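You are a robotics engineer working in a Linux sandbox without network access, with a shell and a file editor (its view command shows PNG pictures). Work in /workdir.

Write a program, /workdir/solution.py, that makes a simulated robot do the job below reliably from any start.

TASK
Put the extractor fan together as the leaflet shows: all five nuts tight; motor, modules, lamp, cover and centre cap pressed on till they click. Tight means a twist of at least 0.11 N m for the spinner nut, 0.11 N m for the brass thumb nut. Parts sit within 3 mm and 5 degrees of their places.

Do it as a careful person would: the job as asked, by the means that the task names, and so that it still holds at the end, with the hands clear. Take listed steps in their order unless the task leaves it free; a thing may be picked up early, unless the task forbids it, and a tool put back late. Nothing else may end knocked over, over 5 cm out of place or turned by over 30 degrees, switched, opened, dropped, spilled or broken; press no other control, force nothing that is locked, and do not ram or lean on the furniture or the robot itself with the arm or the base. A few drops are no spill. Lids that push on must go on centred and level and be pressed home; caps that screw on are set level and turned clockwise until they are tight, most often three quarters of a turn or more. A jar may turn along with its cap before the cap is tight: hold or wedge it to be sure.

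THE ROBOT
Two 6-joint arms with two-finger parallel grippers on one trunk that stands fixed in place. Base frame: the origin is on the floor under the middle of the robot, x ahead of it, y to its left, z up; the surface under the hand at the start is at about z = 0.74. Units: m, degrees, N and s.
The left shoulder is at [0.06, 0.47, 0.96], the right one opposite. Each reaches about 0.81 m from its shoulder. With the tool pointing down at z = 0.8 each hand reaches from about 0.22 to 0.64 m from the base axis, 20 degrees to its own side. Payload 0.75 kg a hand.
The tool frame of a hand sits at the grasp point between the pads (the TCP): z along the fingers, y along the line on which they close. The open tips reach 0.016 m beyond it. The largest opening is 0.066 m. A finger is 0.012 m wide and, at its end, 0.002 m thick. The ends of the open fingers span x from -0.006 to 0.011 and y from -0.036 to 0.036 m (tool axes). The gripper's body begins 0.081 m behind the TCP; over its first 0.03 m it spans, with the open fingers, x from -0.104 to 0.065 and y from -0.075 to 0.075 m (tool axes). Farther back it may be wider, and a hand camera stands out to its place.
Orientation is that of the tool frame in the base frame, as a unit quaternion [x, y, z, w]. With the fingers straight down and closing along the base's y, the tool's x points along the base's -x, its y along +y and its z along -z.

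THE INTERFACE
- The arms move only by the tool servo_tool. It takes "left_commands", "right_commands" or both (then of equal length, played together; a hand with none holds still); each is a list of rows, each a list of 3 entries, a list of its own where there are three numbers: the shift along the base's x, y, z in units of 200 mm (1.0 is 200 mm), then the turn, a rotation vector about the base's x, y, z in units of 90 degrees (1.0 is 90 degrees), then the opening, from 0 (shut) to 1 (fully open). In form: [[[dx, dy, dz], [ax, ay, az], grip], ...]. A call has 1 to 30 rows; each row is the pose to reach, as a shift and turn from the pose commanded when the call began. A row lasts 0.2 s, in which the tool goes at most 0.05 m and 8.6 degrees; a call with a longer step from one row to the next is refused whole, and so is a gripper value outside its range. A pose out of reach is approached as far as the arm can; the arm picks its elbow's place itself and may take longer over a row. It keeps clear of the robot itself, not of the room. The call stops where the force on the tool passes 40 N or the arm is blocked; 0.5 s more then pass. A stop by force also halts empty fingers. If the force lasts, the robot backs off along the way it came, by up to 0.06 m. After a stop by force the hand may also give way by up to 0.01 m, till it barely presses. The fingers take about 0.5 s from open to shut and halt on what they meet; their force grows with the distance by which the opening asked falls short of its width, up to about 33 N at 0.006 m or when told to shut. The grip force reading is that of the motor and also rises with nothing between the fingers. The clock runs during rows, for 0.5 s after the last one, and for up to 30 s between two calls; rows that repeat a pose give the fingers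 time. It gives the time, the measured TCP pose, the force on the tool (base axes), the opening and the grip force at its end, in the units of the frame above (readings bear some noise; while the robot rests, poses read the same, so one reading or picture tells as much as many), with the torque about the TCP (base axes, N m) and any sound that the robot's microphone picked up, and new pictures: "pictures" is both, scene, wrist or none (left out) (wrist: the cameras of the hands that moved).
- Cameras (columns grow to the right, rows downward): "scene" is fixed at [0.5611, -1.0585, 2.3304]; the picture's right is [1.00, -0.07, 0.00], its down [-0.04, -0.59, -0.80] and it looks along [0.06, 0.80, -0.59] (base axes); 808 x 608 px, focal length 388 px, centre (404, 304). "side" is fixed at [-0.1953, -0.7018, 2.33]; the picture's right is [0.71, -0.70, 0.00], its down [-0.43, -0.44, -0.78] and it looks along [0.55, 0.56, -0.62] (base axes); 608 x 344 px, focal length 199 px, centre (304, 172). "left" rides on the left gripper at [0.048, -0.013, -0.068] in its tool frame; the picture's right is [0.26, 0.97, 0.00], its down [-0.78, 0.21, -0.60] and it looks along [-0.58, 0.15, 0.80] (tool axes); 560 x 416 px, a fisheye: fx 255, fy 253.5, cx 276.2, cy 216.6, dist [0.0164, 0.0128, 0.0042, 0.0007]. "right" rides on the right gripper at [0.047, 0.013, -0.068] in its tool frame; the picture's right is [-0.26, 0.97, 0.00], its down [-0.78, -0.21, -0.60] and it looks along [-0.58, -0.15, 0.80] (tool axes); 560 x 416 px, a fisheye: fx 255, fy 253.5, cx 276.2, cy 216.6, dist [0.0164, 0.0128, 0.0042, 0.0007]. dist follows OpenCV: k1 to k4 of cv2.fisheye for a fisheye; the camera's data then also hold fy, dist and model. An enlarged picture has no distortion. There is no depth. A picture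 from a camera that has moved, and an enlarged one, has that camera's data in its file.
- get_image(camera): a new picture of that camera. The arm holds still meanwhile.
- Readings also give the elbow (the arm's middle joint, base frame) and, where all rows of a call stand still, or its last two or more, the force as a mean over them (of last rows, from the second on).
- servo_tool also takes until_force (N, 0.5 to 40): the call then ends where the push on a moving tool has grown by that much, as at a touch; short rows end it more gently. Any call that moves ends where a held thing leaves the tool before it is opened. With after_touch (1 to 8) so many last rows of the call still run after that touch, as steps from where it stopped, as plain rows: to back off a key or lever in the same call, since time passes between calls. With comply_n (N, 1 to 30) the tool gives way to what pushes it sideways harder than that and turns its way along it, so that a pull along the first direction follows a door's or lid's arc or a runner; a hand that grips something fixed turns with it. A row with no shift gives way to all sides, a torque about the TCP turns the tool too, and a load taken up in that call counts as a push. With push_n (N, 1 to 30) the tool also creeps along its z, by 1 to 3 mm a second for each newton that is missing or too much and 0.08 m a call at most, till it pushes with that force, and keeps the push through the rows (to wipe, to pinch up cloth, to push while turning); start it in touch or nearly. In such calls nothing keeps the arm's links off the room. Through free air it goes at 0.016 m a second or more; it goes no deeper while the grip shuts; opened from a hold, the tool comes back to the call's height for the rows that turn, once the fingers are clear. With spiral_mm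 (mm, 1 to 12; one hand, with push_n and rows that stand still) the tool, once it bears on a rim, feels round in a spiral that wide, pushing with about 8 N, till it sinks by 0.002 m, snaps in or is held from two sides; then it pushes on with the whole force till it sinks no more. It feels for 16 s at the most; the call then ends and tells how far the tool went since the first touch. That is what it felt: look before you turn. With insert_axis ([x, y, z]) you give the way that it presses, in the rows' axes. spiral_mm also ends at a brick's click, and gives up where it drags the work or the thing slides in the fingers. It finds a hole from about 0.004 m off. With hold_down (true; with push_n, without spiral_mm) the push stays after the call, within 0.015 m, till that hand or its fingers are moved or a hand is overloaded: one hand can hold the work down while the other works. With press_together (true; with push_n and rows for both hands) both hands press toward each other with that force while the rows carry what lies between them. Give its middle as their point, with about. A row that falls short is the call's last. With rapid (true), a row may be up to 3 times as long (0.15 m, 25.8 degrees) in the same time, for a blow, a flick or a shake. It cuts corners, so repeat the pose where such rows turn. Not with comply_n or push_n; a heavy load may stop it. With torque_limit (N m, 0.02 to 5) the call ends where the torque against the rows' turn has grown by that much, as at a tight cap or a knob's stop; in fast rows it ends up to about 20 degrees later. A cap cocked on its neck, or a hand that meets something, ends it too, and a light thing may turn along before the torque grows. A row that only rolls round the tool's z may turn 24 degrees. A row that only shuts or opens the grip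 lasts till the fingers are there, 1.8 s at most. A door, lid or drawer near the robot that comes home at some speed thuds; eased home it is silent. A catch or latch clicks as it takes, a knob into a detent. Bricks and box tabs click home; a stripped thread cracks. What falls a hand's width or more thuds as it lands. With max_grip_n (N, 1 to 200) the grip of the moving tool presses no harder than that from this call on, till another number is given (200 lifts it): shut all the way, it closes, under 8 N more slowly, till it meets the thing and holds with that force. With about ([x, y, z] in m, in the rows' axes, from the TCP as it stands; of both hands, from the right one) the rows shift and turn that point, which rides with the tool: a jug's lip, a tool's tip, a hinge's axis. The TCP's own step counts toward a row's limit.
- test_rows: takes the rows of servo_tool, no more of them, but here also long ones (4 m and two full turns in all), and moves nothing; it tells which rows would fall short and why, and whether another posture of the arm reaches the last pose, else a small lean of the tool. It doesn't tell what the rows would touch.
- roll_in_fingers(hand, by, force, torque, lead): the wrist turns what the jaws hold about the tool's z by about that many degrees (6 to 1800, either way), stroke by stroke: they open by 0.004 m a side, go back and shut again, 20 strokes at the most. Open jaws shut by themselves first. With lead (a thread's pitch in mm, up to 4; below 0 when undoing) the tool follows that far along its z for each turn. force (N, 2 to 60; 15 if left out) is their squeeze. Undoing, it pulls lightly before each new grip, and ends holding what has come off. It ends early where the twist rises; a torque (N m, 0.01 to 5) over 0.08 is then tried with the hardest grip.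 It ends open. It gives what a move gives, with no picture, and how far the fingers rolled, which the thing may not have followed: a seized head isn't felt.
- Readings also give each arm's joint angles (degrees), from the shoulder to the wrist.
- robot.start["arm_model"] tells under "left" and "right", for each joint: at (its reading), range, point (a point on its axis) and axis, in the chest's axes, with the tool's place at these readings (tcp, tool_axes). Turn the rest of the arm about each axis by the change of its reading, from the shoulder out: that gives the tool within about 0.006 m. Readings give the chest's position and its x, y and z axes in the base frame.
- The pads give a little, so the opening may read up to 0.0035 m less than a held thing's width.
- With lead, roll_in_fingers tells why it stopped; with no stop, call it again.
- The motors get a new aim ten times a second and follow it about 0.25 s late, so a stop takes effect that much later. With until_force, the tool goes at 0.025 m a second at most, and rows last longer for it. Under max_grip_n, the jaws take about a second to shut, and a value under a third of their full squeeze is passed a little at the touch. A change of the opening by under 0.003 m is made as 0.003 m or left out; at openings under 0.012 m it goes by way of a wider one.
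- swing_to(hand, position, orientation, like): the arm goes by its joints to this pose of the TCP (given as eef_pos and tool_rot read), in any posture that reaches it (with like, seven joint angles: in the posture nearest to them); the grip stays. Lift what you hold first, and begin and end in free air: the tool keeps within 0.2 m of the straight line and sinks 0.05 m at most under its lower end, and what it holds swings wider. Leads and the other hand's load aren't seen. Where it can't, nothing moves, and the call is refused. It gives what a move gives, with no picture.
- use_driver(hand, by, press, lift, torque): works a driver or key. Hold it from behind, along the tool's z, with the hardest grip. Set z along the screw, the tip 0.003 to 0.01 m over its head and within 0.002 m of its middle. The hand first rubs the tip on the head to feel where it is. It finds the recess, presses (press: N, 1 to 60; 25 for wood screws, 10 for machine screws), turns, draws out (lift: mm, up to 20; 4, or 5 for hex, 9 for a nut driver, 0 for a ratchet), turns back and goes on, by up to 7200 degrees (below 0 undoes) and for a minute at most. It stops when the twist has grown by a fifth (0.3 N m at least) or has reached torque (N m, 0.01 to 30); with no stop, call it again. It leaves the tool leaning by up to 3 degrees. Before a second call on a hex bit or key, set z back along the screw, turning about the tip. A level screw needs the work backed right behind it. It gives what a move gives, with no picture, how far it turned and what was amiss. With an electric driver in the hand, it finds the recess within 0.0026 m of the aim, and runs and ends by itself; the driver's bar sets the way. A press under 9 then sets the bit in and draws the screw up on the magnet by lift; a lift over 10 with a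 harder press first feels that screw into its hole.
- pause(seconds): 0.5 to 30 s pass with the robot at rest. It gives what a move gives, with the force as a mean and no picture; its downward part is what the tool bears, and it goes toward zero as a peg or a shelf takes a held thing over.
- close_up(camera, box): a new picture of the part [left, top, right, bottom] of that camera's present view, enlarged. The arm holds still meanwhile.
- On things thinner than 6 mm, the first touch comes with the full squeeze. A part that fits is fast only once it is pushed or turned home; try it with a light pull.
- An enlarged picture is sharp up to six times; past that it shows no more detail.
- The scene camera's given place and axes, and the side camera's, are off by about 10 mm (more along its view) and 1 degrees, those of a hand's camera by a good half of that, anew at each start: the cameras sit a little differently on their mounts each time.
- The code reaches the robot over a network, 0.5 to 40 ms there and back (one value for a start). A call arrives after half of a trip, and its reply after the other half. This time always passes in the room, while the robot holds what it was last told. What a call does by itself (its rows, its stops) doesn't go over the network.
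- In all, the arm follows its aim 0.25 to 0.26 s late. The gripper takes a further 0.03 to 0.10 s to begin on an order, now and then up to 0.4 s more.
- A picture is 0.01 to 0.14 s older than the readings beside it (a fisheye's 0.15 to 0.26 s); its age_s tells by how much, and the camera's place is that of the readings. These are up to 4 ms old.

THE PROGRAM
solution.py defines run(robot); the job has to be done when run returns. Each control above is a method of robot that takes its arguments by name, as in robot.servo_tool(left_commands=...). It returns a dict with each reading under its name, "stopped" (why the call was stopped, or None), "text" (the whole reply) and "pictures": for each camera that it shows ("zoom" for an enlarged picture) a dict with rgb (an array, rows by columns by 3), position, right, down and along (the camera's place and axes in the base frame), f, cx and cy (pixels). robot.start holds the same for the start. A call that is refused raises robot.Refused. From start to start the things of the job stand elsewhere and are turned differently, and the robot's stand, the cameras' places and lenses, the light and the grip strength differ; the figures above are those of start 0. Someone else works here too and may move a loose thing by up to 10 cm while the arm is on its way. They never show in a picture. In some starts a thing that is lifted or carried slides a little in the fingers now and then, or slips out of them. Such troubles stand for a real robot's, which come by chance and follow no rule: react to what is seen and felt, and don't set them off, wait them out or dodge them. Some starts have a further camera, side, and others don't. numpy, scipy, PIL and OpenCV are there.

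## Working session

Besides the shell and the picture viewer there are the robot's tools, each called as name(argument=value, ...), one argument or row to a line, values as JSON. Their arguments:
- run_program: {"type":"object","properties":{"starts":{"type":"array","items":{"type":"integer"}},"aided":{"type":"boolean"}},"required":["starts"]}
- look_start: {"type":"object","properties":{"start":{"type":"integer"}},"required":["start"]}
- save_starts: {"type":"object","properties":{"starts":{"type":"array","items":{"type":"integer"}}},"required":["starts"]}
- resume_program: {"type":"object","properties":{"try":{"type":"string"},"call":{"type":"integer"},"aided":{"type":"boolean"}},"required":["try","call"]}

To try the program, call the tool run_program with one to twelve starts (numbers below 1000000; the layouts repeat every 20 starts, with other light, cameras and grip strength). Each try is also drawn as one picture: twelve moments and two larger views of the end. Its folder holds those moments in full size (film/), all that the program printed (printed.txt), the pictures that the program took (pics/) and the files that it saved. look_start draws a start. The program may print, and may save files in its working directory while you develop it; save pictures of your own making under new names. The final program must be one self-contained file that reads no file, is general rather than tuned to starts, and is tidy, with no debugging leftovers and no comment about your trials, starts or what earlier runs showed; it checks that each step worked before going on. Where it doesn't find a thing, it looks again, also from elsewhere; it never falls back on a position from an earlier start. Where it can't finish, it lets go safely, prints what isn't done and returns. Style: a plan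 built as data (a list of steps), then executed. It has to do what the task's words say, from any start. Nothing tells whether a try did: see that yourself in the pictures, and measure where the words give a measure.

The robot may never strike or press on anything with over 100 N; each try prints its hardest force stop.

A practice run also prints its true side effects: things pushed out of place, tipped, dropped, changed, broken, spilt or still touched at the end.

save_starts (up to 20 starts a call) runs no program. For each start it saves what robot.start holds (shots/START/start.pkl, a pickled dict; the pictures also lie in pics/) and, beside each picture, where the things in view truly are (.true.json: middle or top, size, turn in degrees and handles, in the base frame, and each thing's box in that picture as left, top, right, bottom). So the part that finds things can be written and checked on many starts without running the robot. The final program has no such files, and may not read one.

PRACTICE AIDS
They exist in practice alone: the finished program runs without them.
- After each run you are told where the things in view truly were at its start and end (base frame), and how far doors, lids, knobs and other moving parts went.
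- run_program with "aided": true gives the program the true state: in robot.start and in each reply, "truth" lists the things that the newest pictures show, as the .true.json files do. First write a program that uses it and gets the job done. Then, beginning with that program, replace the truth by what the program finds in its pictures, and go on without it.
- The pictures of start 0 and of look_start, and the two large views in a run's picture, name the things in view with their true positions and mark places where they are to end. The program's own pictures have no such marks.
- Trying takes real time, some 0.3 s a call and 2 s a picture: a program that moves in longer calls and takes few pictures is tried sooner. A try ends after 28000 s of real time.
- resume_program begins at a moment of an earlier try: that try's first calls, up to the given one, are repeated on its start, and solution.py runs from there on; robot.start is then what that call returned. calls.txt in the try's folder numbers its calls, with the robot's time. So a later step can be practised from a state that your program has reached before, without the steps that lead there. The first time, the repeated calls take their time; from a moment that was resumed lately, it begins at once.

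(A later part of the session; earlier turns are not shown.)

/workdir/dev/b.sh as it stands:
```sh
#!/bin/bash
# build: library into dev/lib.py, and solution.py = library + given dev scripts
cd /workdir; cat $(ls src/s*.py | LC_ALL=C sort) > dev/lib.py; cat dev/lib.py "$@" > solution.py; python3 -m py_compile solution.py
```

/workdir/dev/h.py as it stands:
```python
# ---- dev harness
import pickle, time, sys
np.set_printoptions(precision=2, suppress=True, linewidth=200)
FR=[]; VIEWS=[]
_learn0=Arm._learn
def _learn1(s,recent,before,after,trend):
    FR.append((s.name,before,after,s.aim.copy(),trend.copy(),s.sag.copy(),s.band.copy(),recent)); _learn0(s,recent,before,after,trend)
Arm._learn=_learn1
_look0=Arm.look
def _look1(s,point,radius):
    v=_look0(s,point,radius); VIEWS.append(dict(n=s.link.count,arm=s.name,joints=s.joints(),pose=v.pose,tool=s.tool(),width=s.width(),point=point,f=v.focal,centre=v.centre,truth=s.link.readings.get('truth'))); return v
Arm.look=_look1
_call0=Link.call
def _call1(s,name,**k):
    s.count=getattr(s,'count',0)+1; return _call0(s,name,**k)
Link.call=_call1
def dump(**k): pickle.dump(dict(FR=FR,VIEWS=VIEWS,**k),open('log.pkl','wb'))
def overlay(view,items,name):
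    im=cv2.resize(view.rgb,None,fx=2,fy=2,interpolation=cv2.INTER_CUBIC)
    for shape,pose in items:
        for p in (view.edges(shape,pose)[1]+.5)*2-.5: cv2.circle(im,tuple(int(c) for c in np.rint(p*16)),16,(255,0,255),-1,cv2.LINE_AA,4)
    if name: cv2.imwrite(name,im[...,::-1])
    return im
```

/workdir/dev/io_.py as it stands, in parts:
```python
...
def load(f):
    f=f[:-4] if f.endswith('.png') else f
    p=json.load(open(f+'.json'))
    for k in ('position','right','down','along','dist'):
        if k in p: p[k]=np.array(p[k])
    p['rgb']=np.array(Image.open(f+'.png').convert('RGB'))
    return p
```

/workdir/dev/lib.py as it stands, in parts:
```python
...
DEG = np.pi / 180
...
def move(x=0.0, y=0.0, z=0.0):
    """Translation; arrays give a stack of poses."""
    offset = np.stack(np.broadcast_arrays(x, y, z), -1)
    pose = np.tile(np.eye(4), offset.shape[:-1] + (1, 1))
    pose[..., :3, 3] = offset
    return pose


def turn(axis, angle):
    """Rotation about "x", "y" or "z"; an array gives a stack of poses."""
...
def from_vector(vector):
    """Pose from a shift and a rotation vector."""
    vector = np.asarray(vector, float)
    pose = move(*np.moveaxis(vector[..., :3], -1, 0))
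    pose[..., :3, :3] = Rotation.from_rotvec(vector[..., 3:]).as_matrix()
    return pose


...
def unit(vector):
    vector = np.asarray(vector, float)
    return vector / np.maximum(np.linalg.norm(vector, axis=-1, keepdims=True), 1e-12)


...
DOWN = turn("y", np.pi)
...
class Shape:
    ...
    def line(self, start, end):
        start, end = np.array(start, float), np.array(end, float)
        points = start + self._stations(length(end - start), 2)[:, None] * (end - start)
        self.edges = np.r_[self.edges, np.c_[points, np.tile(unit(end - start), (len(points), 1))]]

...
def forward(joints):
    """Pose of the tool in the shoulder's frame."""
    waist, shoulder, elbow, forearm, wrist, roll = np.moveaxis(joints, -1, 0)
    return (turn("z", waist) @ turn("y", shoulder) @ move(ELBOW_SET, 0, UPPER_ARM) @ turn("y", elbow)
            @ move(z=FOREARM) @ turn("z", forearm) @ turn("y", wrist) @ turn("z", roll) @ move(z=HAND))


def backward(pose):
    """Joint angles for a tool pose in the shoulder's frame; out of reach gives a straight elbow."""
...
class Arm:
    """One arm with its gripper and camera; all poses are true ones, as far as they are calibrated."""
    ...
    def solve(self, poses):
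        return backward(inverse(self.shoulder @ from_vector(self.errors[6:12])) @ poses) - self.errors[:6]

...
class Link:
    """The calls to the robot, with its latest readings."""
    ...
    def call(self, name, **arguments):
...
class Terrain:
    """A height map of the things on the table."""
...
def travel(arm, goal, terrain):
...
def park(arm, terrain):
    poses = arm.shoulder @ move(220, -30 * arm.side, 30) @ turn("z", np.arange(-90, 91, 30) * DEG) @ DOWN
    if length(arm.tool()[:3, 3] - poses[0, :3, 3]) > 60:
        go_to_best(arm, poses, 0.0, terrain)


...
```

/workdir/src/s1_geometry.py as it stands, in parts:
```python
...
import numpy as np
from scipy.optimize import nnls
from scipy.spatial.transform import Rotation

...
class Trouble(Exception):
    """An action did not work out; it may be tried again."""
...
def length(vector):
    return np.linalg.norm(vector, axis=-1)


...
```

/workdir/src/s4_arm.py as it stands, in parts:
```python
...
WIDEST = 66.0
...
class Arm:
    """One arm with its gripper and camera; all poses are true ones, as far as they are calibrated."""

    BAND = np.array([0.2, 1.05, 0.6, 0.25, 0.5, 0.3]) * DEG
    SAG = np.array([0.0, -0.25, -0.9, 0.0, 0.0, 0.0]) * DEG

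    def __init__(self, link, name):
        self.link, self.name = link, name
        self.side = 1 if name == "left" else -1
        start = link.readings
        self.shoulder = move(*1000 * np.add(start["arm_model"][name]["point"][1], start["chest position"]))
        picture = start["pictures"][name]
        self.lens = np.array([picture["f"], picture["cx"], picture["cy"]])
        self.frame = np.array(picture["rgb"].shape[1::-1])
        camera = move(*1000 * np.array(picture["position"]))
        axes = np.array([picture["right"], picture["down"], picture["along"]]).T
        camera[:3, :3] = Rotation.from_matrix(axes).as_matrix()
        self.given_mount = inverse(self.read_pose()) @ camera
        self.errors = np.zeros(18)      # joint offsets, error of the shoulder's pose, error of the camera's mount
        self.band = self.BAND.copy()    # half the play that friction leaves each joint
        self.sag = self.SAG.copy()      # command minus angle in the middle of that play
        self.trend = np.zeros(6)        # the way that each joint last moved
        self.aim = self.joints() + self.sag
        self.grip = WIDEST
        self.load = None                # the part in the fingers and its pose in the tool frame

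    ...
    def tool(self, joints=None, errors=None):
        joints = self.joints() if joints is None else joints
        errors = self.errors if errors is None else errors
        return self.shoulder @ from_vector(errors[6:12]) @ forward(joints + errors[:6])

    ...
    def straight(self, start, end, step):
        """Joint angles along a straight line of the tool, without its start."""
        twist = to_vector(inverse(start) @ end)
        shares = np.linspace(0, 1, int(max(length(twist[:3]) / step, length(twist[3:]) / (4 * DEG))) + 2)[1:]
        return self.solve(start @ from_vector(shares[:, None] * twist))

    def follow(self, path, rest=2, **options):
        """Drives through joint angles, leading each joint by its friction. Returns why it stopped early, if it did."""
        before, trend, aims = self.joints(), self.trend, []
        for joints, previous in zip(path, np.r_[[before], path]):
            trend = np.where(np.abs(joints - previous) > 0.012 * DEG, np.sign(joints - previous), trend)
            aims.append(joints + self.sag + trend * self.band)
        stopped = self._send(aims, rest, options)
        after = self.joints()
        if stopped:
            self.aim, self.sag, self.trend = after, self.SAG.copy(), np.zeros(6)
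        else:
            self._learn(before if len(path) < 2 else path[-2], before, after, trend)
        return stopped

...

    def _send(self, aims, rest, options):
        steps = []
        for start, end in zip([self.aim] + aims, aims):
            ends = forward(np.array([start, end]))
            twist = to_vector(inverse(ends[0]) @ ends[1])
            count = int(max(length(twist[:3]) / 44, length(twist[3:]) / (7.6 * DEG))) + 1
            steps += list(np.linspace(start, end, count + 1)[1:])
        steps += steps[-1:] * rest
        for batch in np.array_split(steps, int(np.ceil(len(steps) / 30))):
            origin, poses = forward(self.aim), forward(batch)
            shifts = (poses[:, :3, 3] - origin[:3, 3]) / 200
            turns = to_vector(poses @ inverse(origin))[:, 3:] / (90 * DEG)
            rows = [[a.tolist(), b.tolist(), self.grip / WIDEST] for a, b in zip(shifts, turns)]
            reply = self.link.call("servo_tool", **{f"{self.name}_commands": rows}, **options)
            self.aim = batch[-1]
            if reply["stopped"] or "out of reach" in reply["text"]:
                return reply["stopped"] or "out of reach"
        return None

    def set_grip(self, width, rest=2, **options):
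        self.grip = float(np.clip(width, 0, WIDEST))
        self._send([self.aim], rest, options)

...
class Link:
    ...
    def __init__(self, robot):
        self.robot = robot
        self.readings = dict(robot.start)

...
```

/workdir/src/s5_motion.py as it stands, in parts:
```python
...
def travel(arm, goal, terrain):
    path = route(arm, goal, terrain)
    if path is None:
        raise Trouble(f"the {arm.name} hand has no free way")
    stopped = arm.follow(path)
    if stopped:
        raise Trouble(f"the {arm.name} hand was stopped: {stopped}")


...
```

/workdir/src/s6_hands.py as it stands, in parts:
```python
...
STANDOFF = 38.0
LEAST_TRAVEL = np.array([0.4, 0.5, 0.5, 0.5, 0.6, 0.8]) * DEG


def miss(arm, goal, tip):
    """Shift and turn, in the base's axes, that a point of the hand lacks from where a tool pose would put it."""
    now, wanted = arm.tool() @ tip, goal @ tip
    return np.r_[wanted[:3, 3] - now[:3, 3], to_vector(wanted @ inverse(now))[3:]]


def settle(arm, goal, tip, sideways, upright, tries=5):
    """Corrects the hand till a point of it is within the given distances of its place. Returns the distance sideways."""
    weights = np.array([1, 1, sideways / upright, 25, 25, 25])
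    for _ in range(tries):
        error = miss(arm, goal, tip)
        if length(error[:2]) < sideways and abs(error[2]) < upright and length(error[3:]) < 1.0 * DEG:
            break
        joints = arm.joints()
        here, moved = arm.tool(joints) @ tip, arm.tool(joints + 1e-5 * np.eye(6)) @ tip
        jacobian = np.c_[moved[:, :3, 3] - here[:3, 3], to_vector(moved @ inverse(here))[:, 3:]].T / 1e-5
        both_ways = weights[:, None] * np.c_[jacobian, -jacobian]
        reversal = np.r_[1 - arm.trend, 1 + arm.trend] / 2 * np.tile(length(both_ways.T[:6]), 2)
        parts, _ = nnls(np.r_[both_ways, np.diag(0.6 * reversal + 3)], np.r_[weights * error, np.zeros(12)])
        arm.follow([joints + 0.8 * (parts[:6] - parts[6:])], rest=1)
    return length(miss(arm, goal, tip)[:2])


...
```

```bash
cd /workdir; python3 - <<'E'
import pickle,numpy as np,sys
sys.path.insert(0,'dev'); from lib import *
np.set_printoptions(precision=1,suppress=True,linewidth=220)
L=pickle.load(open('runs/016_start0/log.pkl','rb'))
r=np.array([l[2]['left_joint angles'] for l in L])[:,[0,1,3,4,5,6]]*[-1,1,1,1,1,-1]; aim=np.array([l[0] for l in L]); P=np.array([l[2]['left_eef_pos'] for l in L])*1000; C=forward(aim)[:,:3,3]
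F=np.array([l[2]['left_wrist_force'] for l in L]); M=np.array([l[2]['left_moment'] for l in L])
for i in list(range(36,61))+list(range(84,97)): print(i,r[i]-r[36],'pos',P[i]-P[36],'cmd',C[i]-C[36],'F',F[i],(M[i]*100).astype(int))
print(L[40][2]['text'])
E
```

```text
36 [0. 0. 0. 0. 0. 0.] pos [0. 0. 0.] cmd [0. 0. 0.] F [-8.4  8.9  1.6] [-28 -14   1]
37 [0.1 0.  0.  0.  0.  0. ] pos [ 0.1  0.1 -0.2] cmd [-0.2  0.2 -0.9] F [ 0.4 -0.3  2.6] [11 11  5]
38 [0.1 0.  0.  0.  0.  0. ] pos [ 0.1  0.2 -0.3] cmd [-0.4  0.4 -1.8] F [-5.3  6.1  3.3] [15 12  1]
39 [ 0.1  0.1  0.   0.  -0.2  0. ] pos [ 0.4 -0.1 -0.6] cmd [-0.5  0.6 -2.7] F [ 0.5 -0.6  3.9] [23 20  5]
40 [ 0.1  0.4  0.   0.   0.3 -0.2] pos [-1.3  2.3 -3.5] cmd [-0.7  0.8 -3.6] F [-10.7  13.4   1.5] [-11 -18  -3]
41 [ 0.1  0.4  0.   0.   0.3 -0.2] pos [-1.3  2.2 -3.6] cmd [-0.9  1.  -4.5] F [-4.8  5.2  2.7] [22 16  2]
42 [ 0.1  0.4  0.   0.   0.2 -0.2] pos [-1.   1.9 -3.8] cmd [-1.1  1.3 -5.4] F [-5.6  4.9  3.4] [23 14  6]
43 [ 0.1  0.5  0.   0.  -0.1 -0.2] pos [-0.1  1.1 -4.2] cmd [-1.3  1.5 -6.3] F [ 4.2 -4.   4. ] [26 18  5]
44 [ 0.1  0.5  0.   0.  -0.1 -0.2] pos [-0.2  1.3 -4.4] cmd [-1.4  1.7 -7.2] F [ 0.4 -1.3  3.7] [22 16  9]
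45 [ 0.1  0.9  0.1  0.   0.2 -0.2] pos [-2.3  3.5 -8.3] cmd [-1.6  1.9 -8.1] F [-9.9 11.5  2.6] [-11 -10  -2]
46 [ 0.1  0.9  0.1  0.   0.2 -0.2] pos [-2.2  3.4 -8.4] cmd [-1.8  2.1 -9. ] F [-2.8  4.3  4.2] [24 20 -1]
47 [ 0.1  0.9  0.1  0.   0.  -0.2] pos [-1.8  2.9 -8.6] cmd [-2.   2.3 -9.9] F [-1.3 -0.1  3.5] [21 20  2]
48 [ 0.1  1.   0.1  0.  -0.1 -0.2] pos [-1.9  3.  -9.4] cmd [ -2.2   2.6 -10.8] F [-4.3  4.8  3.8] [21 17 -2]
49 [ 0.1  1.1  0.1  0.  -0.1 -0.2] pos [ -2.    3.4 -10.4] cmd [ -2.6   3.  -11.2] F [ 0.9 -1.   3.5] [24 20  4]
50 [ 0.1  1.1  0.2  0.  -0.2 -0.2] pos [ -2.1   3.5 -10.7] cmd [ -2.9   3.4 -11.6] F [ 5.1 -6.9  3.6] [21 24  3]
51 [ 0.1  1.1  0.3  0.  -0.3 -0.2] pos [ -2.    3.4 -11.2] cmd [ -3.3   3.8 -12.1] F [ 5.9 -7.1  3. ] [22 21  6]
52 [ 0.1  1.4  0.2  0.   0.5 -0.2] pos [ -4.1   5.9 -13.2] cmd [ -3.7   4.3 -12.5] F [-11.3  13.9   1.8] [-17 -16  -4]
53 [ 0.1  1.4  0.2  0.   0.5 -0.2] pos [ -4.    5.8 -13.2] cmd [ -4.    4.7 -12.9] F [-4.8  5.6  2.9] [ 4 -2  1]
54 [ 0.1  1.4  0.1  0.   0.5 -0.2] pos [ -4.    5.8 -13.3] cmd [ -4.4   5.1 -13.3] F [-4.8  5.5  3.7] [16 11  5]
55 [ 0.1  1.5  0.1  0.   0.4 -0.2] pos [ -3.9   5.7 -13.4] cmd [ -4.8   5.5 -13.8] F [ 0.8 -0.4  4.5] [26 22  3]
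56 [ 0.1  1.5  0.2  0.   0.3 -0.2] pos [ -3.5   5.2 -13.7] cmd [ -5.1   6.  -14.2] F [ 4.2 -5.1  3. ] [24 15  3]
57 [ 0.1  1.5  0.5  0.   0.1 -0.2] pos [ -4.5   6.5 -15.4] cmd [ -5.5   6.4 -14.6] F [-4.2  4.7  0.8] [-23 -20  -3]
58 [ 0.1  1.5  0.5  0.   0.1 -0.2] pos [ -4.5   6.6 -15.5] cmd [ -5.9   6.8 -15. ] F [0.2 0.  1.6] [-5 -5  1]
59 [ 0.1  1.5  0.6  0.   0.1 -0.2] pos [ -4.7   6.8 -15.8] cmd [ -6.2   7.3 -15.5] F [ 4.5 -5.6  2.8] [2 2 2]
60 [ 0.1  1.5  0.6  0.   0.1 -0.2] pos [ -4.8   6.9 -15.8] cmd [ -6.6   7.7 -15.9] F [ 4.3 -5.3  1.9] [3 2 2]
84 [ 0.1  1.8  0.6 -1.1 -0.6 -0.2] pos [ -0.9   7.8 -18.3] cmd [ -0.9   6.9 -16.1] F [-1.6  3.2  0.9] [-1 -2 -4]
85 [ 0.1  1.8  0.6 -1.1 -0.6 -0.2] pos [ -1.    7.8 -18.4] cmd [ -0.9   6.9 -16.1] F [-1.3  2.4  0. ] [ 1 -5 -5]
86 [ 0.1  1.8  0.6 -1.1 -0.6 -0.2] pos [ -1.    7.8 -18.4] cmd [ -0.9   6.9 -16.1] F [-2.   2.6  1.6] [-3 -1 -4]
87 [ 0.1  1.8  0.7 -1.1 -1.   0. ] pos [ -0.7   7.5 -19.5] cmd [ -0.9   6.9 -16.1] F [ 7.1 -9.1  0.5] [18 19  8]
88 [ 0.1  1.8  0.8 -1.1 -1.1  0. ] pos [ -0.8   7.7 -19.7] cmd [ -0.9   6.9 -16.1] F [ 7.9 -8.5 -0.3] [21 20  4]
89 [ 0.1  1.8  0.8 -1.1 -1.1  0. ] pos [ -0.9   7.8 -19.9] cmd [ -0.9   6.9 -16.1] F [ 2.9 -4.5  0.9] [11 11  6]
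90 [ 0.1  1.8  0.8 -1.1 -1.1  0. ] pos [ -1.    7.9 -20. ] cmd [ -0.9   6.9 -16.1] F [ 3.7 -3.3  0.8] [9 9 9]
91 [ 0.1  1.8  0.9 -1.1 -1.1  0. ] pos [ -1.    7.9 -20. ] cmd [ -0.9   6.9 -16.1] F [-0.3  0.7  1.1] [1 7 4]
92 [ 0.1  1.8  0.7 -1.1 -0.5  0.4] pos [ -1.6   8.6 -19. ] cmd [ -0.9   6.9 -16.1] F [-3.9  5.3  2.3] [21 15  5]
93 [ 0.1  1.8  0.7 -1.1 -0.5  0.4] pos [ -1.5   8.5 -19. ] cmd [ -0.9   6.9 -16.1] F [-3.4  4.8  2.1] [26 19  6]
94 [ 0.1  1.8  0.7 -1.1 -0.5  0.4] pos [ -1.4   8.3 -19. ] cmd [ -0.9   6.9 -16.1] F [-2.6  2.9  1.3] [21 17  8]
95 [ 0.1  1.8  0.7 -1.1 -0.7  0.5] pos [ -1.3   8.1 -19.2] cmd [ -0.9   6.9 -16.1] F [0.7 0.1 1.4] [21 17  9]
96 [ 0.1  1.8  0.7 -1.1 -0.9  0.7] pos [ -0.9   7.6 -19.4] cmd [ -0.9   6.9 -16.1] F [ 7.  -8.6  0.2] [17 19  5]
clock: 43.6
left_eef_pos: [0.4063, 0.0988, 0.7975]
left_tool_rot: [0.486, 0.87, 0.072, -0.046]
left_wrist_force: [-10.7, 13.4, 1.5]
left_moment: [-0.11, -0.18, -0.03]
left_grip_width: 0.0659
left_grip_force: 0.0
left_joint angles: [49.3, 47.5, 0.0, 67.0, -6.2, 73.4, -6.9]
left_elbow: [0.2298, 0.272, 1.1189]
right_eef_pos: [0.2788, -0.4428, 0.9928]
right_tool_rot: [0.502, 0.865, 0.007, 0.009]
right_wrist_force: [2.7, 0.9, 0.4]
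right_moment: [-0.04, 0.02, -0.01]
right_grip_width: 0.0659
right_grip_force: 0.0
right_joint angles: [7.1, -25.8, 0.0, 128.0, 0.1, 76.5, 67.3]
right_elbow: [-0.016, -0.4801, 1.2562]
left joints allow a turn about the tool's z of: [160.0, -180.0]
chest position: [0.0002, 0.0001, 0.9601]
chest axes: [[1.0, 0.0, 0.0], [0.0, 1.0, 0.0], [0.0, 0.0, 1.0]]
```

```bash
cd /workdir; cat > dev/e11.py <<'E'
def run(robot):
    link=Link(robot); arm=Arm(link,'left'); T=Terrain([]); park(Arm(link,'right'),T); LOG=[]
    def raw(d,w=(0,0,0),n=2):
        link.call('servo_tool',left_commands=[[list(np.array(d)/200),list(np.array(w)/90),1]]*n); LOG.append((d,w,dict(link.readings)))
    travel(arm,move(450,470,900)@turn('z',-1.)@DOWN,T)
    f=lambda X:' '.join('%d'%round(x) for x in X)
    for ax,pre in((1,8),(0,12),(2,-25)):
        e=np.eye(3)[ax]; raw(e*pre,n=4)
        for k in range(22): raw(e*.2*np.sign(pre))
        print('t',ax,f([(l[2]['left_eef_pos'][ax]-LOG[-23][2]['left_eef_pos'][ax])*1e4 for l in LOG[-22:]]),'|F',f([l[2]['left_wrist_force'][ax] for l in LOG[-22:]]))
    for ax in(2,1):
        e=np.eye(3)[ax]; raw([0,0,0],e*4,4)
        for k in range(26): raw([0,0,0],e*.1)
        J=np.array([l[2]['left_joint angles'] for l in LOG[-27:]]); 
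        for j in(4,5,6): print('r',ax,j,f((J[1:,j]-J[0,j])*10))
    pickle.dump(LOG,open('log.pkl','wb'))
E
dev/b.sh dev/h.py dev/e11.py
```

```text
(no output)
```

run_program(
  starts=[0],
  aided=true,
)

```text
start 0: the program ran to its end; ended at 120 s after 125 calls; force stops 0; side effects: none; picture: runs/017_start0/film.png
truly, at the start (base frame, m): fan housing middle [0.442, -0.027, 0.779], turned -2.0 degrees; impeller middle [0.349, 0.444, 0.761], turned 164.0 degrees; fan grille middle [0.486, 0.338, 0.761], turned 177.0 degrees; fan motor middle [0.321, 0.216, 0.78], turned -125.0 degrees; spinner nut middle [0.534, 0.189, 0.758], turned 126.0 degrees; timer module middle [0.4, -0.192, 0.764], turned 178.0 degrees; humidity sensor middle [0.322, -0.421, 0.764], turned -19.0 degrees; pilot lamp middle [0.528, -0.367, 0.761], turned 161.0 degrees; terminal cover middle [0.381, -0.351, 0.767], turned -99.0 degrees; brass thumb nut middle [0.354, 0.291, 0.755], turned 48.0 degrees; brass thumb nut middle [0.468, 0.169, 0.75], turned 173.0 degrees; brass thumb nut middle [0.531, -0.23, 0.755], turned 30.0 degrees; brass thumb nut middle [0.577, -0.34, 0.755], turned -90.0 degrees; brass centre cap middle [0.303, -0.175, 0.752], turned 33.0 degrees; fan fittings board middle [0.433, -0.327, 0.744], turned -93.0 degrees; fan parts board middle [0.435, 0.319, 0.744], turned -93.0 degrees
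truly, at the end (base frame, m): fan housing middle [0.442, -0.027, 0.779], turned -2.0 degrees; impeller middle [0.349, 0.444, 0.761], turned 164.0 degrees; fan grille middle [0.486, 0.338, 0.761], turned 177.0 degrees; fan motor middle [0.321, 0.216, 0.78], turned -125.0 degrees; spinner nut middle [0.534, 0.189, 0.758], turned 126.0 degrees; timer module middle [0.4, -0.192, 0.764], turned 178.0 degrees; humidity sensor middle [0.322, -0.421, 0.764], turned -19.0 degrees; pilot lamp middle [0.528, -0.367, 0.761], turned 161.0 degrees; terminal cover middle [0.381, -0.351, 0.767], turned -99.0 degrees; brass thumb nut middle [0.354, 0.291, 0.755], turned 48.0 degrees; brass thumb nut middle [0.468, 0.169, 0.75], turned 173.0 degrees; brass thumb nut middle [0.531, -0.23, 0.755], turned 30.0 degrees; brass thumb nut middle [0.577, -0.34, 0.755], turned -90.0 degrees; brass centre cap middle [0.303, -0.175, 0.752], turned 33.0 degrees; fan parts board middle [0.435, 0.319, 0.744], turned -93.0 degrees; fan fittings board middle [0.433, -0.327, 0.744], turned -93.0 degrees
t 1 0 4 8 9 13 16 18 19 21 21 35 35 36 36 37 37 38 38 39 39 38 38 |F 0 0 0 0 0 -1 -1 0 0 1 -1 -1 0 0 -1 -1 -1 -1 0 0 1 0
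t 0 5 9 12 17 20 23 25 27 28 30 32 34 35 32 34 35 37 39 40 45 47 49 |F -15 -15 -14 -15 -13 -13 -11 -11 -10 -12 -13 -12 -12 -13 -15 -15 -9 -9 -11 -10 -11 -12
t 2 -3 -4 -12 -15 -17 -19 -21 -27 -29 -31 -33 -34 -37 -39 -40 -42 -48 -50 -52 -57 -58 -60 |F 5 5 5 5 5 3 5 5 4 4 5 4 3 3 4 4 4 4 4 4 4 4
r 2 4 -1 -5 -4 -4 -4 -4 -4 -4 -4 -4 -4 -4 -4 -4 -4 -4 -4 -4 -4 -4 -4 -4 -4 -4 -4 -4
r 2 5 -1 -1 -1 -1 -1 -1 -1 -1 -1 -1 -1 -1 0 0 0 0 1 0 -1 -1 -1 -1 -2 -2 -2 0
r 2 6 0 8 8 8 11 13 13 13 13 18 18 18 18 18 21 21 21 22 23 23 23 23 26 26 26 31
r 1 4 0 0 0 0 0 0 0 0 0 0 0 0 0 0 0 0 0 0 0 0 0 0 0 0 0 0
r 1 5 0 1 4 4 5 5 10 10 10 10 14 14 14 17 18 18 21 21 21 24 24 25 28 28 32 32
r 1 6 0 0 0 0 0 0 0 0 0 0 0 0 0 0 0 0 0 0 0 0 0 0 0 0 0 0
```

```bash
cd /workdir; cat > dev/q.py <<'E'
import pickle,sys
from lib import *
np.set_printoptions(precision=3,suppress=True,linewidth=220)
L=pickle.load(open('../runs/016_start0/log.pkl','rb'))
r=np.array([l[2]['left_joint angles'] for l in L])[:,[0,1,3,4,5,6]]*[-1,1,1,1,1,-1]; aim=np.array([l[0] for l in L])
if np.corrcoef(r[:,3],aim[:,3])[0,1]<0: r[:,3]*=-1
C=forward(aim); res0=(aim/DEG-r)[:,3:]; print('plain',res0.std(0))
J=np.stack([(backward(move(*C[:,:3,3].T)@from_vector(np.r_[0,0,0,e*1e-4])@move(*-C[:,:3,3].T)@C)-aim)[:,3:]/1e-4 for e in np.eye(3)],-1)
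R=C[:,:3,:3]
def small(Q,R): E=Q@np.swapaxes(R,-1,-2); return np.stack([E[...,2,1]-E[...,1,2],E[...,0,2]-E[...,2,0],E[...,1,0]-E[...,0,1]],-1)/2
def axes(a,b,s):
    def f(R):
        u=unit(np.round(R[...,a]/s)*s);v=np.round(R[...,b]/s)*s;v=unit(v-u*(u*v).sum(-1,keepdims=True));Q=np.zeros(R.shape);Q[...,a]=u;Q[...,b]=v;Q[...,3-a-b]=np.cross(u,v)*(1 if (b-a)%3==1 else -1);return small(Q,R)
    return f
def via(to,fro,s):
    return lambda R:small(fro(np.round(to(Rotation.from_matrix(R.reshape(-1,3,3),assume_valid=True) if 0 else Rotation.from_matrix(R.reshape(-1,3,3)))/s)*s).as_matrix().reshape(R.shape),R)
H={'mat':lambda R:small(np.round(R,2),R),'zy':axes(2,1,.01),'zx':axes(2,0,.01),'xy':axes(0,1,.01),'yz':axes(1,2,.01),'rv':via(lambda r:r.as_rotvec(),Rotation.from_rotvec,.01),'q5':via(lambda r:r.as_quat(),Rotation.from_quat,.005),'q4':via(lambda r:r.as_quat(),Rotation.from_quat,.004),'eul':via(lambda r:r.as_euler('xyz'),lambda a:Rotation.from_euler('xyz',a),.5*DEG),'eul2':via(lambda r:r.as_euler('xyz'),lambda a:Rotation.from_euler('xyz',a),.01)}
O=Rotation.from_rotvec(np.random.default_rng(0).uniform(-.012,.012,(6000,3))).as_matrix()
for k,f in H.items():
    d=f(R[None]@O[:,None]); res=res0+(J@d[...,None])[...,0]/DEG; sd=res.std(1); i=(sd**2).sum(1).argmin(); print(k,sd[i],Rotation.from_matrix(O[i]).as_rotvec()/DEG)
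d=-np.linalg.solve(J,(res0-res0.mean(0))[...,None])[...,0]
for k in range(3): print(' '.join('%d'%round(x*100) for x in d[:,k]))
E
cd dev; time python3 q.py
```

```text
plain [0.119 0.292 0.128]
mat [0.158 0.256 0.14 ] [-0.569 -0.522 -0.4  ]
zy [0.204 0.289 0.176] [-0.165 -0.261  0.45 ]
zx [0.212 0.295 0.165] [-0.414  0.291  0.184]
xy [0.172 0.307 0.202] [0.502 0.479 0.18 ]
yz [0.173 0.284 0.196] [-0.569 -0.522 -0.4  ]
rv [0.172 0.3   0.163] [-0.638  0.361 -0.156]
q5 [0.204 0.309 0.178] [-0.589 -0.523  0.146]
q4 [0.15  0.304 0.167] [-0.057 -0.329 -0.508]
eul [0.185 0.329 0.141] [-0.41  -0.067 -0.632]
eul2 [0.176 0.291 0.207] [ 0.471 -0.116  0.188]
-13 -10 -17 -1 11 -6 -9 -24 -8 0 -6 -11 -7 -5 -16 -10 -12 -12 -12 -12 -12 -12 -12 -12 -12 -12 -12 -12 -7 -7 -7 -7 -7 -7 -7 -7 -2 -2 -2 -12 12 12 8 -7 -7 7 7 -2 -7 -7 -12 -17 22 22 22 17 12 3 3 2 2 -4 -10 -22 19 13 12 21 0 1 -5 -12 -18 -13 -8 -3 26 11 16 21 11 16 21 26 21 21 21 1 -4 -4 -4 -4 26 25 25 15 6
-8 12 24 17 6 11 -5 -10 -17 6 18 10 16 3 12 -2 -21 -19 -19 -19 -19 -19 -19 -19 -19 -19 -19 -18 -14 -14 -14 -14 -14 -14 -14 -14 -9 -9 -9 -16 -1 -1 -5 -16 -16 -5 -5 -12 -16 -16 -19 -23 6 6 6 2 -1 -8 -8 -8 -8 -2 5 7 26 32 42 18 14 2 8 15 21 24 28 31 19 9 12 16 9 12 16 19 16 14 12 0 -5 -7 -9 -11 16 14 12 5 0
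-14 -7 9 14 19 34 -3 -7 -1 7 23 14 34 6 12 15 -3 -13 -13 -13 -13 -13 -13 -13 -13 -13 -13 -23 -22 -22 -22 -22 -22 -22 -22 -22 -31 -31 -31 -33 -9 -9 -10 -12 -12 -10 -10 -11 -12 -12 -13 -14 -7 -7 -7 -8 -9 -11 -11 -11 -11 -3 5 12 11 19 28 -8 -3 -2 6 14 22 23 24 25 3 0 1 2 0 1 2 3 2 12 22 8 17 27 36 46 23 33 43 41 29
real	0m7.619s
user	0m5.663s
sys	0m0.727s
```

```bash
cd /workdir; python3 - <<'E'
s=open('src/s4_arm.py').read()
a=s.index('    BAND = np.array'); b=s.index('    def __init__(self, link, name)')
s=s[:a]+'''    PLAY = np.array([[-0.1, -1.2, -1.45, -0.15, -0.1, -0.1], [0.1, 0.6, -0.45, 0.15, 0.1, 0.1]]) * DEG

'''+s[b:]
a=s.index('        self.band = self.BAND'); b=s.index('        self.grip = WIDEST')
s=s[:a]+'''        self.play = self.PLAY.copy()    # command minus angle at which each joint starts to move down, and up
        self.aim = self.joints() + self.play.mean(0)
'''+s[b:]
a=s.index('    def follow('); b=s.index('    def _send(')
s=s[:a]+'''    def follow(self, path, rest=2):
        """Drives through joint angles, leading each joint by its play."""
        before = self.joints()
        lead, aims = self.aim - before, []
        for joints, change in zip(path, np.diff(np.r_[[before], path], axis=0)):
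            lead = self._lead(lead, change)
            aims.append(joints + lead)
        self._send(aims, rest)
        found = self.aim - self.joints()
        self.play += np.where(np.abs(change) > 0.1 * DEG, found - lead, found - np.clip(found, *self.play))

    def shift(self, offset, tip=np.eye(4), step=12.0, learn=True, **options):
        """Moves a point of the hand without commanding a turn, which the arm follows only in coarse steps."""
        before = self.joints()
        lead = self.aim - before
        slope = ((self.tool(before + 1e-5 * np.eye(6)) - self.tool(before)) @ tip)[:, :3, 3].T / 1e-5
        slack = np.zeros(6)
        for _ in range(4):
            command = offset + slope @ slack
            change = backward(move(*command) @ forward(self.aim)) - self.aim - slack
            slack = self._lead(lead, change) - lead
        shares = np.linspace(0, 1, int(length(offset) / step) + 2)[1:, None]
        self._send(list(backward(move(*(command - (1 - shares) * offset).T) @ forward(self.aim))), 1, **options)
        moved, found = self.joints() - before, self.aim - self.joints()
        if learn:
            low, high = np.where([moved < -0.1 * DEG, moved > 0.1 * DEG], found, self.play)
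            width = np.clip(np.maximum(high, found) - np.minimum(low, found), *np.outer([0.4, 1.8], np.ptp(self.PLAY, axis=0)))
            rising = np.where(np.abs(moved) > 0.1 * DEG, moved > 0, found > self.play.mean(0))
            low = np.where(rising, np.maximum(high, found) - width, np.minimum(low, found))
            self.play = np.array([low, low + width])

    def _lead(self, lead, change):
        return np.where(change > 0.025 * DEG, self.play[1], np.where(change < -0.025 * DEG, self.play[0], lead))

    def lose_aim(self, lead):
        """Guesses the commanded pose anew after the robot has changed it by itself."""
        self.play += self.PLAY.mean(0) - self.play.mean(0)
        self.aim = self.joints() + lead

'''+s[b:]
s=s.replace('def _send(self, aims, rest, options):','def _send(self, aims, rest, **options):')
s=s.replace('''                return reply["stopped"] or "out of reach"
        return None
''','''                self.lose_aim(0.0)
                raise Trouble(f"the {self.name} hand stopped: {reply['stopped'] or 'out of reach'}")
''').replace('self._send([self.aim], rest, options)','self._send([self.aim], rest, **options)')
open('src/s4_arm.py','w').write(s)
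s=open('src/s5_motion.py').read()
s=s.replace('''    stopped = arm.follow(path)
    if stopped:
        raise Trouble(f"the {arm.name} hand was stopped: {stopped}")
''','''    arm.follow(path)
''')
open('src/s5_motion.py','w').write(s)
s=open('src/s6_hands.py').read()
a=s.index('LEAST_TRAVEL'); b=s.index('def miss('); s=s[:a]+'\n\n'+s[b:]
a=s.index('def settle('); s=s[:a]+'''def settle(arm, goal, tip, sideways, upright, tries=6):
    """Brings a point of the hand down to within the given distances of its place. Returns the distance sideways."""
    for _ in range(tries):
        error = miss(arm, goal, tip)[:3]
        if length(error[:2]) < sideways and abs(error[2]) < upright:
            break
        error[2] = 0.6 * error[2] if error[2] < 0 else error[2] * (error[2] > upright)
        arm.shift(error, tip)
    return length(miss(arm, goal, tip)[:2])


def glide(arm, goal, step=12.0):
    """Moves the hand along a straight line."""
    arm.follow(arm.straight(arm.tool(), goal, step))


'''
open('src/s6_hands.py','w').write(s)
s=open('src/s1_geometry.py').read().replace('from scipy.optimize import nnls\n',''); open('src/s1_geometry.py','w').write(s)
s=open('dev/h.py').read(); a=s.index('_learn0='); b=s.index('_look0='); open('dev/h.py','w').write(s[:a]+s[b:])
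E
cat > dev/e9.py <<'E'
def run(robot):
    link=Link(robot); arm=Arm(link,'left'); rng=np.random.default_rng(1); T=Terrain([]); tip=move(z=20); park(Arm(link,'right'),T)
    sh=Arm.shift; out=[]
    def shift(s,*a,**k): sh(s,*a,**k); out.append('%.1f,%.1f,%.1f'%tuple(miss(arm,goal,tip)[:3]))
    Arm.shift=shift
    for k in range(10):
        goal=move(rng.uniform(290,400),rng.uniform(0,120),rng.uniform(880,900))@turn('z',rng.uniform(-2,0))@DOWN
        travel(arm,move(z=50)@goal,T); glide(arm,move(z=22)@goal); goal=move(*rng.normal(0,1,2))@goal; glide(arm,move(z=10)@goal,6); out.clear(); e=miss(arm,goal,tip)
        settle(arm,goal,tip,.3,1.2,7); a=length(miss(arm,goal,tip)[3:])/DEG; arm.shift(np.r_[miss(arm,goal,tip)[:2],-4],tip)
        print(k,e[:3].round(1),' '.join(out),'ang %.2f'%a,np.ptp(arm.play,axis=0)[:3]/DEG)
E
dev/b.sh dev/h.py dev/e9.py
```

```text
(no output)
```

run_program(
  starts=[3],
  aided=true,
)

```text
start 3: the program ran to its end; ended at 129 s after 108 calls; force stops 0; side effects: none; picture: runs/018_start3/film.png
truly, at the start (base frame, m): fan housing middle [0.438, 0.001, 0.779], turned -74.0 degrees; impeller middle [0.442, 0.325, 0.761], turned 171.0 degrees; fan grille middle [0.578, 0.401, 0.761], turned -95.0 degrees; fan motor middle [0.338, 0.213, 0.78], turned 11.0 degrees; spinner nut middle [0.402, 0.452, 0.758], turned -137.0 degrees; timer module middle [0.468, -0.283, 0.764], turned 107.0 degrees; humidity sensor middle [0.304, -0.212, 0.764], turned 122.0 degrees; pilot lamp middle [0.289, -0.25, 0.761], turned 166.0 degrees; terminal cover middle [0.525, -0.46, 0.765], turned -129.0 degrees; brass thumb nut middle [0.322, 0.45, 0.755], turned 131.0 degrees; brass thumb nut middle [0.525, 0.213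, 0.755], turned 90.0 degrees; brass thumb nut middle [0.554, -0.379, 0.755], turned -132.0 degrees; brass thumb nut middle [0.581, -0.218, 0.755], turned 108.0 degrees; brass centre cap middle [0.338, -0.357, 0.756], turned 31.0 degrees; fan fittings board middle [0.438, -0.315, 0.744], turned -86.0 degrees; fan parts board middle [0.447, 0.324, 0.744], turned -89.0 degrees
truly, at the end (base frame, m): fan housing middle [0.438, 0.001, 0.779], turned -74.0 degrees; impeller middle [0.442, 0.325, 0.761], turned 171.0 degrees; fan grille middle [0.578, 0.401, 0.761], turned -95.0 degrees; fan motor middle [0.338, 0.213, 0.78], turned 11.0 degrees; spinner nut middle [0.402, 0.452, 0.758], turned -137.0 degrees; timer module middle [0.468, -0.283, 0.764], turned 107.0 degrees; humidity sensor middle [0.304, -0.212, 0.764], turned 122.0 degrees; pilot lamp middle [0.289, -0.25, 0.761], turned 166.0 degrees; terminal cover middle [0.525, -0.46, 0.765], turned -129.0 degrees; brass thumb nut middle [0.322, 0.45, 0.755], turned 131.0 degrees; brass thumb nut middle [0.525, 0.213, 0.755], turned 90.0 degrees; brass thumb nut middle [0.554, -0.379, 0.755], turned -132.0 degrees; brass thumb nut middle [0.581, -0.218, 0.755], turned 108.0 degrees; brass centre cap middle [0.338, -0.357, 0.756], turned 31.0 degrees; fan parts board middle [0.447, 0.324, 0.744], turned -89.0 degrees; fan fittings board middle [0.438, -0.315, 0.744], turned -86.0 degrees
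0 [ 1.5 -0.6 -9.3] 0.5,0.2,-2.4 0.1,-0.0,-1.4 -0.1,-0.4,-0.3 -0.5,0.0,1.8 -2.0,2.6,-9.2 -1.1,1.0,-7.2 1.0,-1.1,3.2 0.2,0.4,8.6 ang 1.02 [0.31 1.38 0.79]
1 [ -0.1   0.4 -11.9] 0.5,-0.3,-4.9 0.9,0.2,-0.3 0.6,-0.2,0.9 0.2,-0.3,0.8 0.2,-0.4,0.8 0.0,-0.6,0.9 -0.6,0.1,2.0 -1.2,1.2,2.7 ang 0.88 [0.36 1.35 0.91]
2 [ -0.4  -0.8 -11.2] 0.6,-0.9,-4.0 0.4,0.6,-0.1 1.2,-2.4,-0.9 0.1,-1.1,-0.8 1.2,-1.7,-1.2 0.1,-0.1,-1.6 -0.1,0.3,-1.6 -1.2,2.4,-0.3 ang 0.63 [0.24 1.45 0.71]
3 [  0.4   1.4 -10.7] 0.0,-1.1,-3.1 0.2,-1.7,1.1 0.3,0.2,0.7 0.2,0.1,1.1 -0.5,1.1,3.4 ang 0.82 [0.29 1.46 0.83]
4 [ -1.9   0.9 -16. ] -1.3,0.0,-8.5 -0.7,0.5,-4.5 0.1,-0.4,-1.1 -1.1,1.4,-2.0 0.4,0.2,-2.3 1.5,-2.2,6.6 0.8,-1.5,4.6 0.1,0.7,5.9 ang 0.47 [0.26 0.98 0.84]
5 [  1.1   2.8 -14.5] 0.6,-0.3,-6.6 -0.4,-0.3,-2.5 -0.7,0.0,-0.4 1.6,-0.4,1.4 0.6,0.5,-0.1 -0.4,-0.2,0.1 -0.5,-0.1,0.0 -1.1,1.1,2.3 ang 0.21 [0.28 1.07 0.5 ]
6 [-0.3 -1.1 -9.8] 0.4,0.2,-3.6 0.3,0.6,-1.3 0.5,0.5,-0.5 -0.3,-0.9,1.4 1.3,-1.4,0.8 0.1,0.4,1.7 -0.9,0.8,-5.4 1.6,-3.0,4.4 ang 0.67 [0.28 1.44 1.04]
7 [  0.5   1.  -14.4] 0.8,0.7,-5.6 -0.5,-0.0,-2.0 0.2,-0.3,-0.5 -0.2,1.1,-1.7 0.6,0.4,-1.7 1.4,-3.2,5.4 1.1,-1.5,2.8 0.1,-0.0,4.5 ang 0.27 [0.27 1.78 0.66]
8 [  0.6   0.8 -11.5] 1.6,-0.1,-4.2 1.5,-0.9,0.2 -0.1,-0.9,0.6 -0.4,0.0,0.9 1.7,-2.2,-2.5 -0.4,1.0,0.0 0.5,-0.1,-8.8 -2.4,3.4,-8.7 ang 1.38 [0.3  2.13 1.26]
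9 [ -1.1   0.6 -10.8] 0.4,-0.2,-4.9 -0.4,-0.4,-1.7 -0.7,-0.3,-0.1 -1.0,1.6,-0.2 2.0,-2.4,-0.7 -1.2,1.6,-0.7 0.6,-1.6,-2.2 -1.1,3.3,-0.9 ang 1.88 [0.14 1.94 0.99]
```

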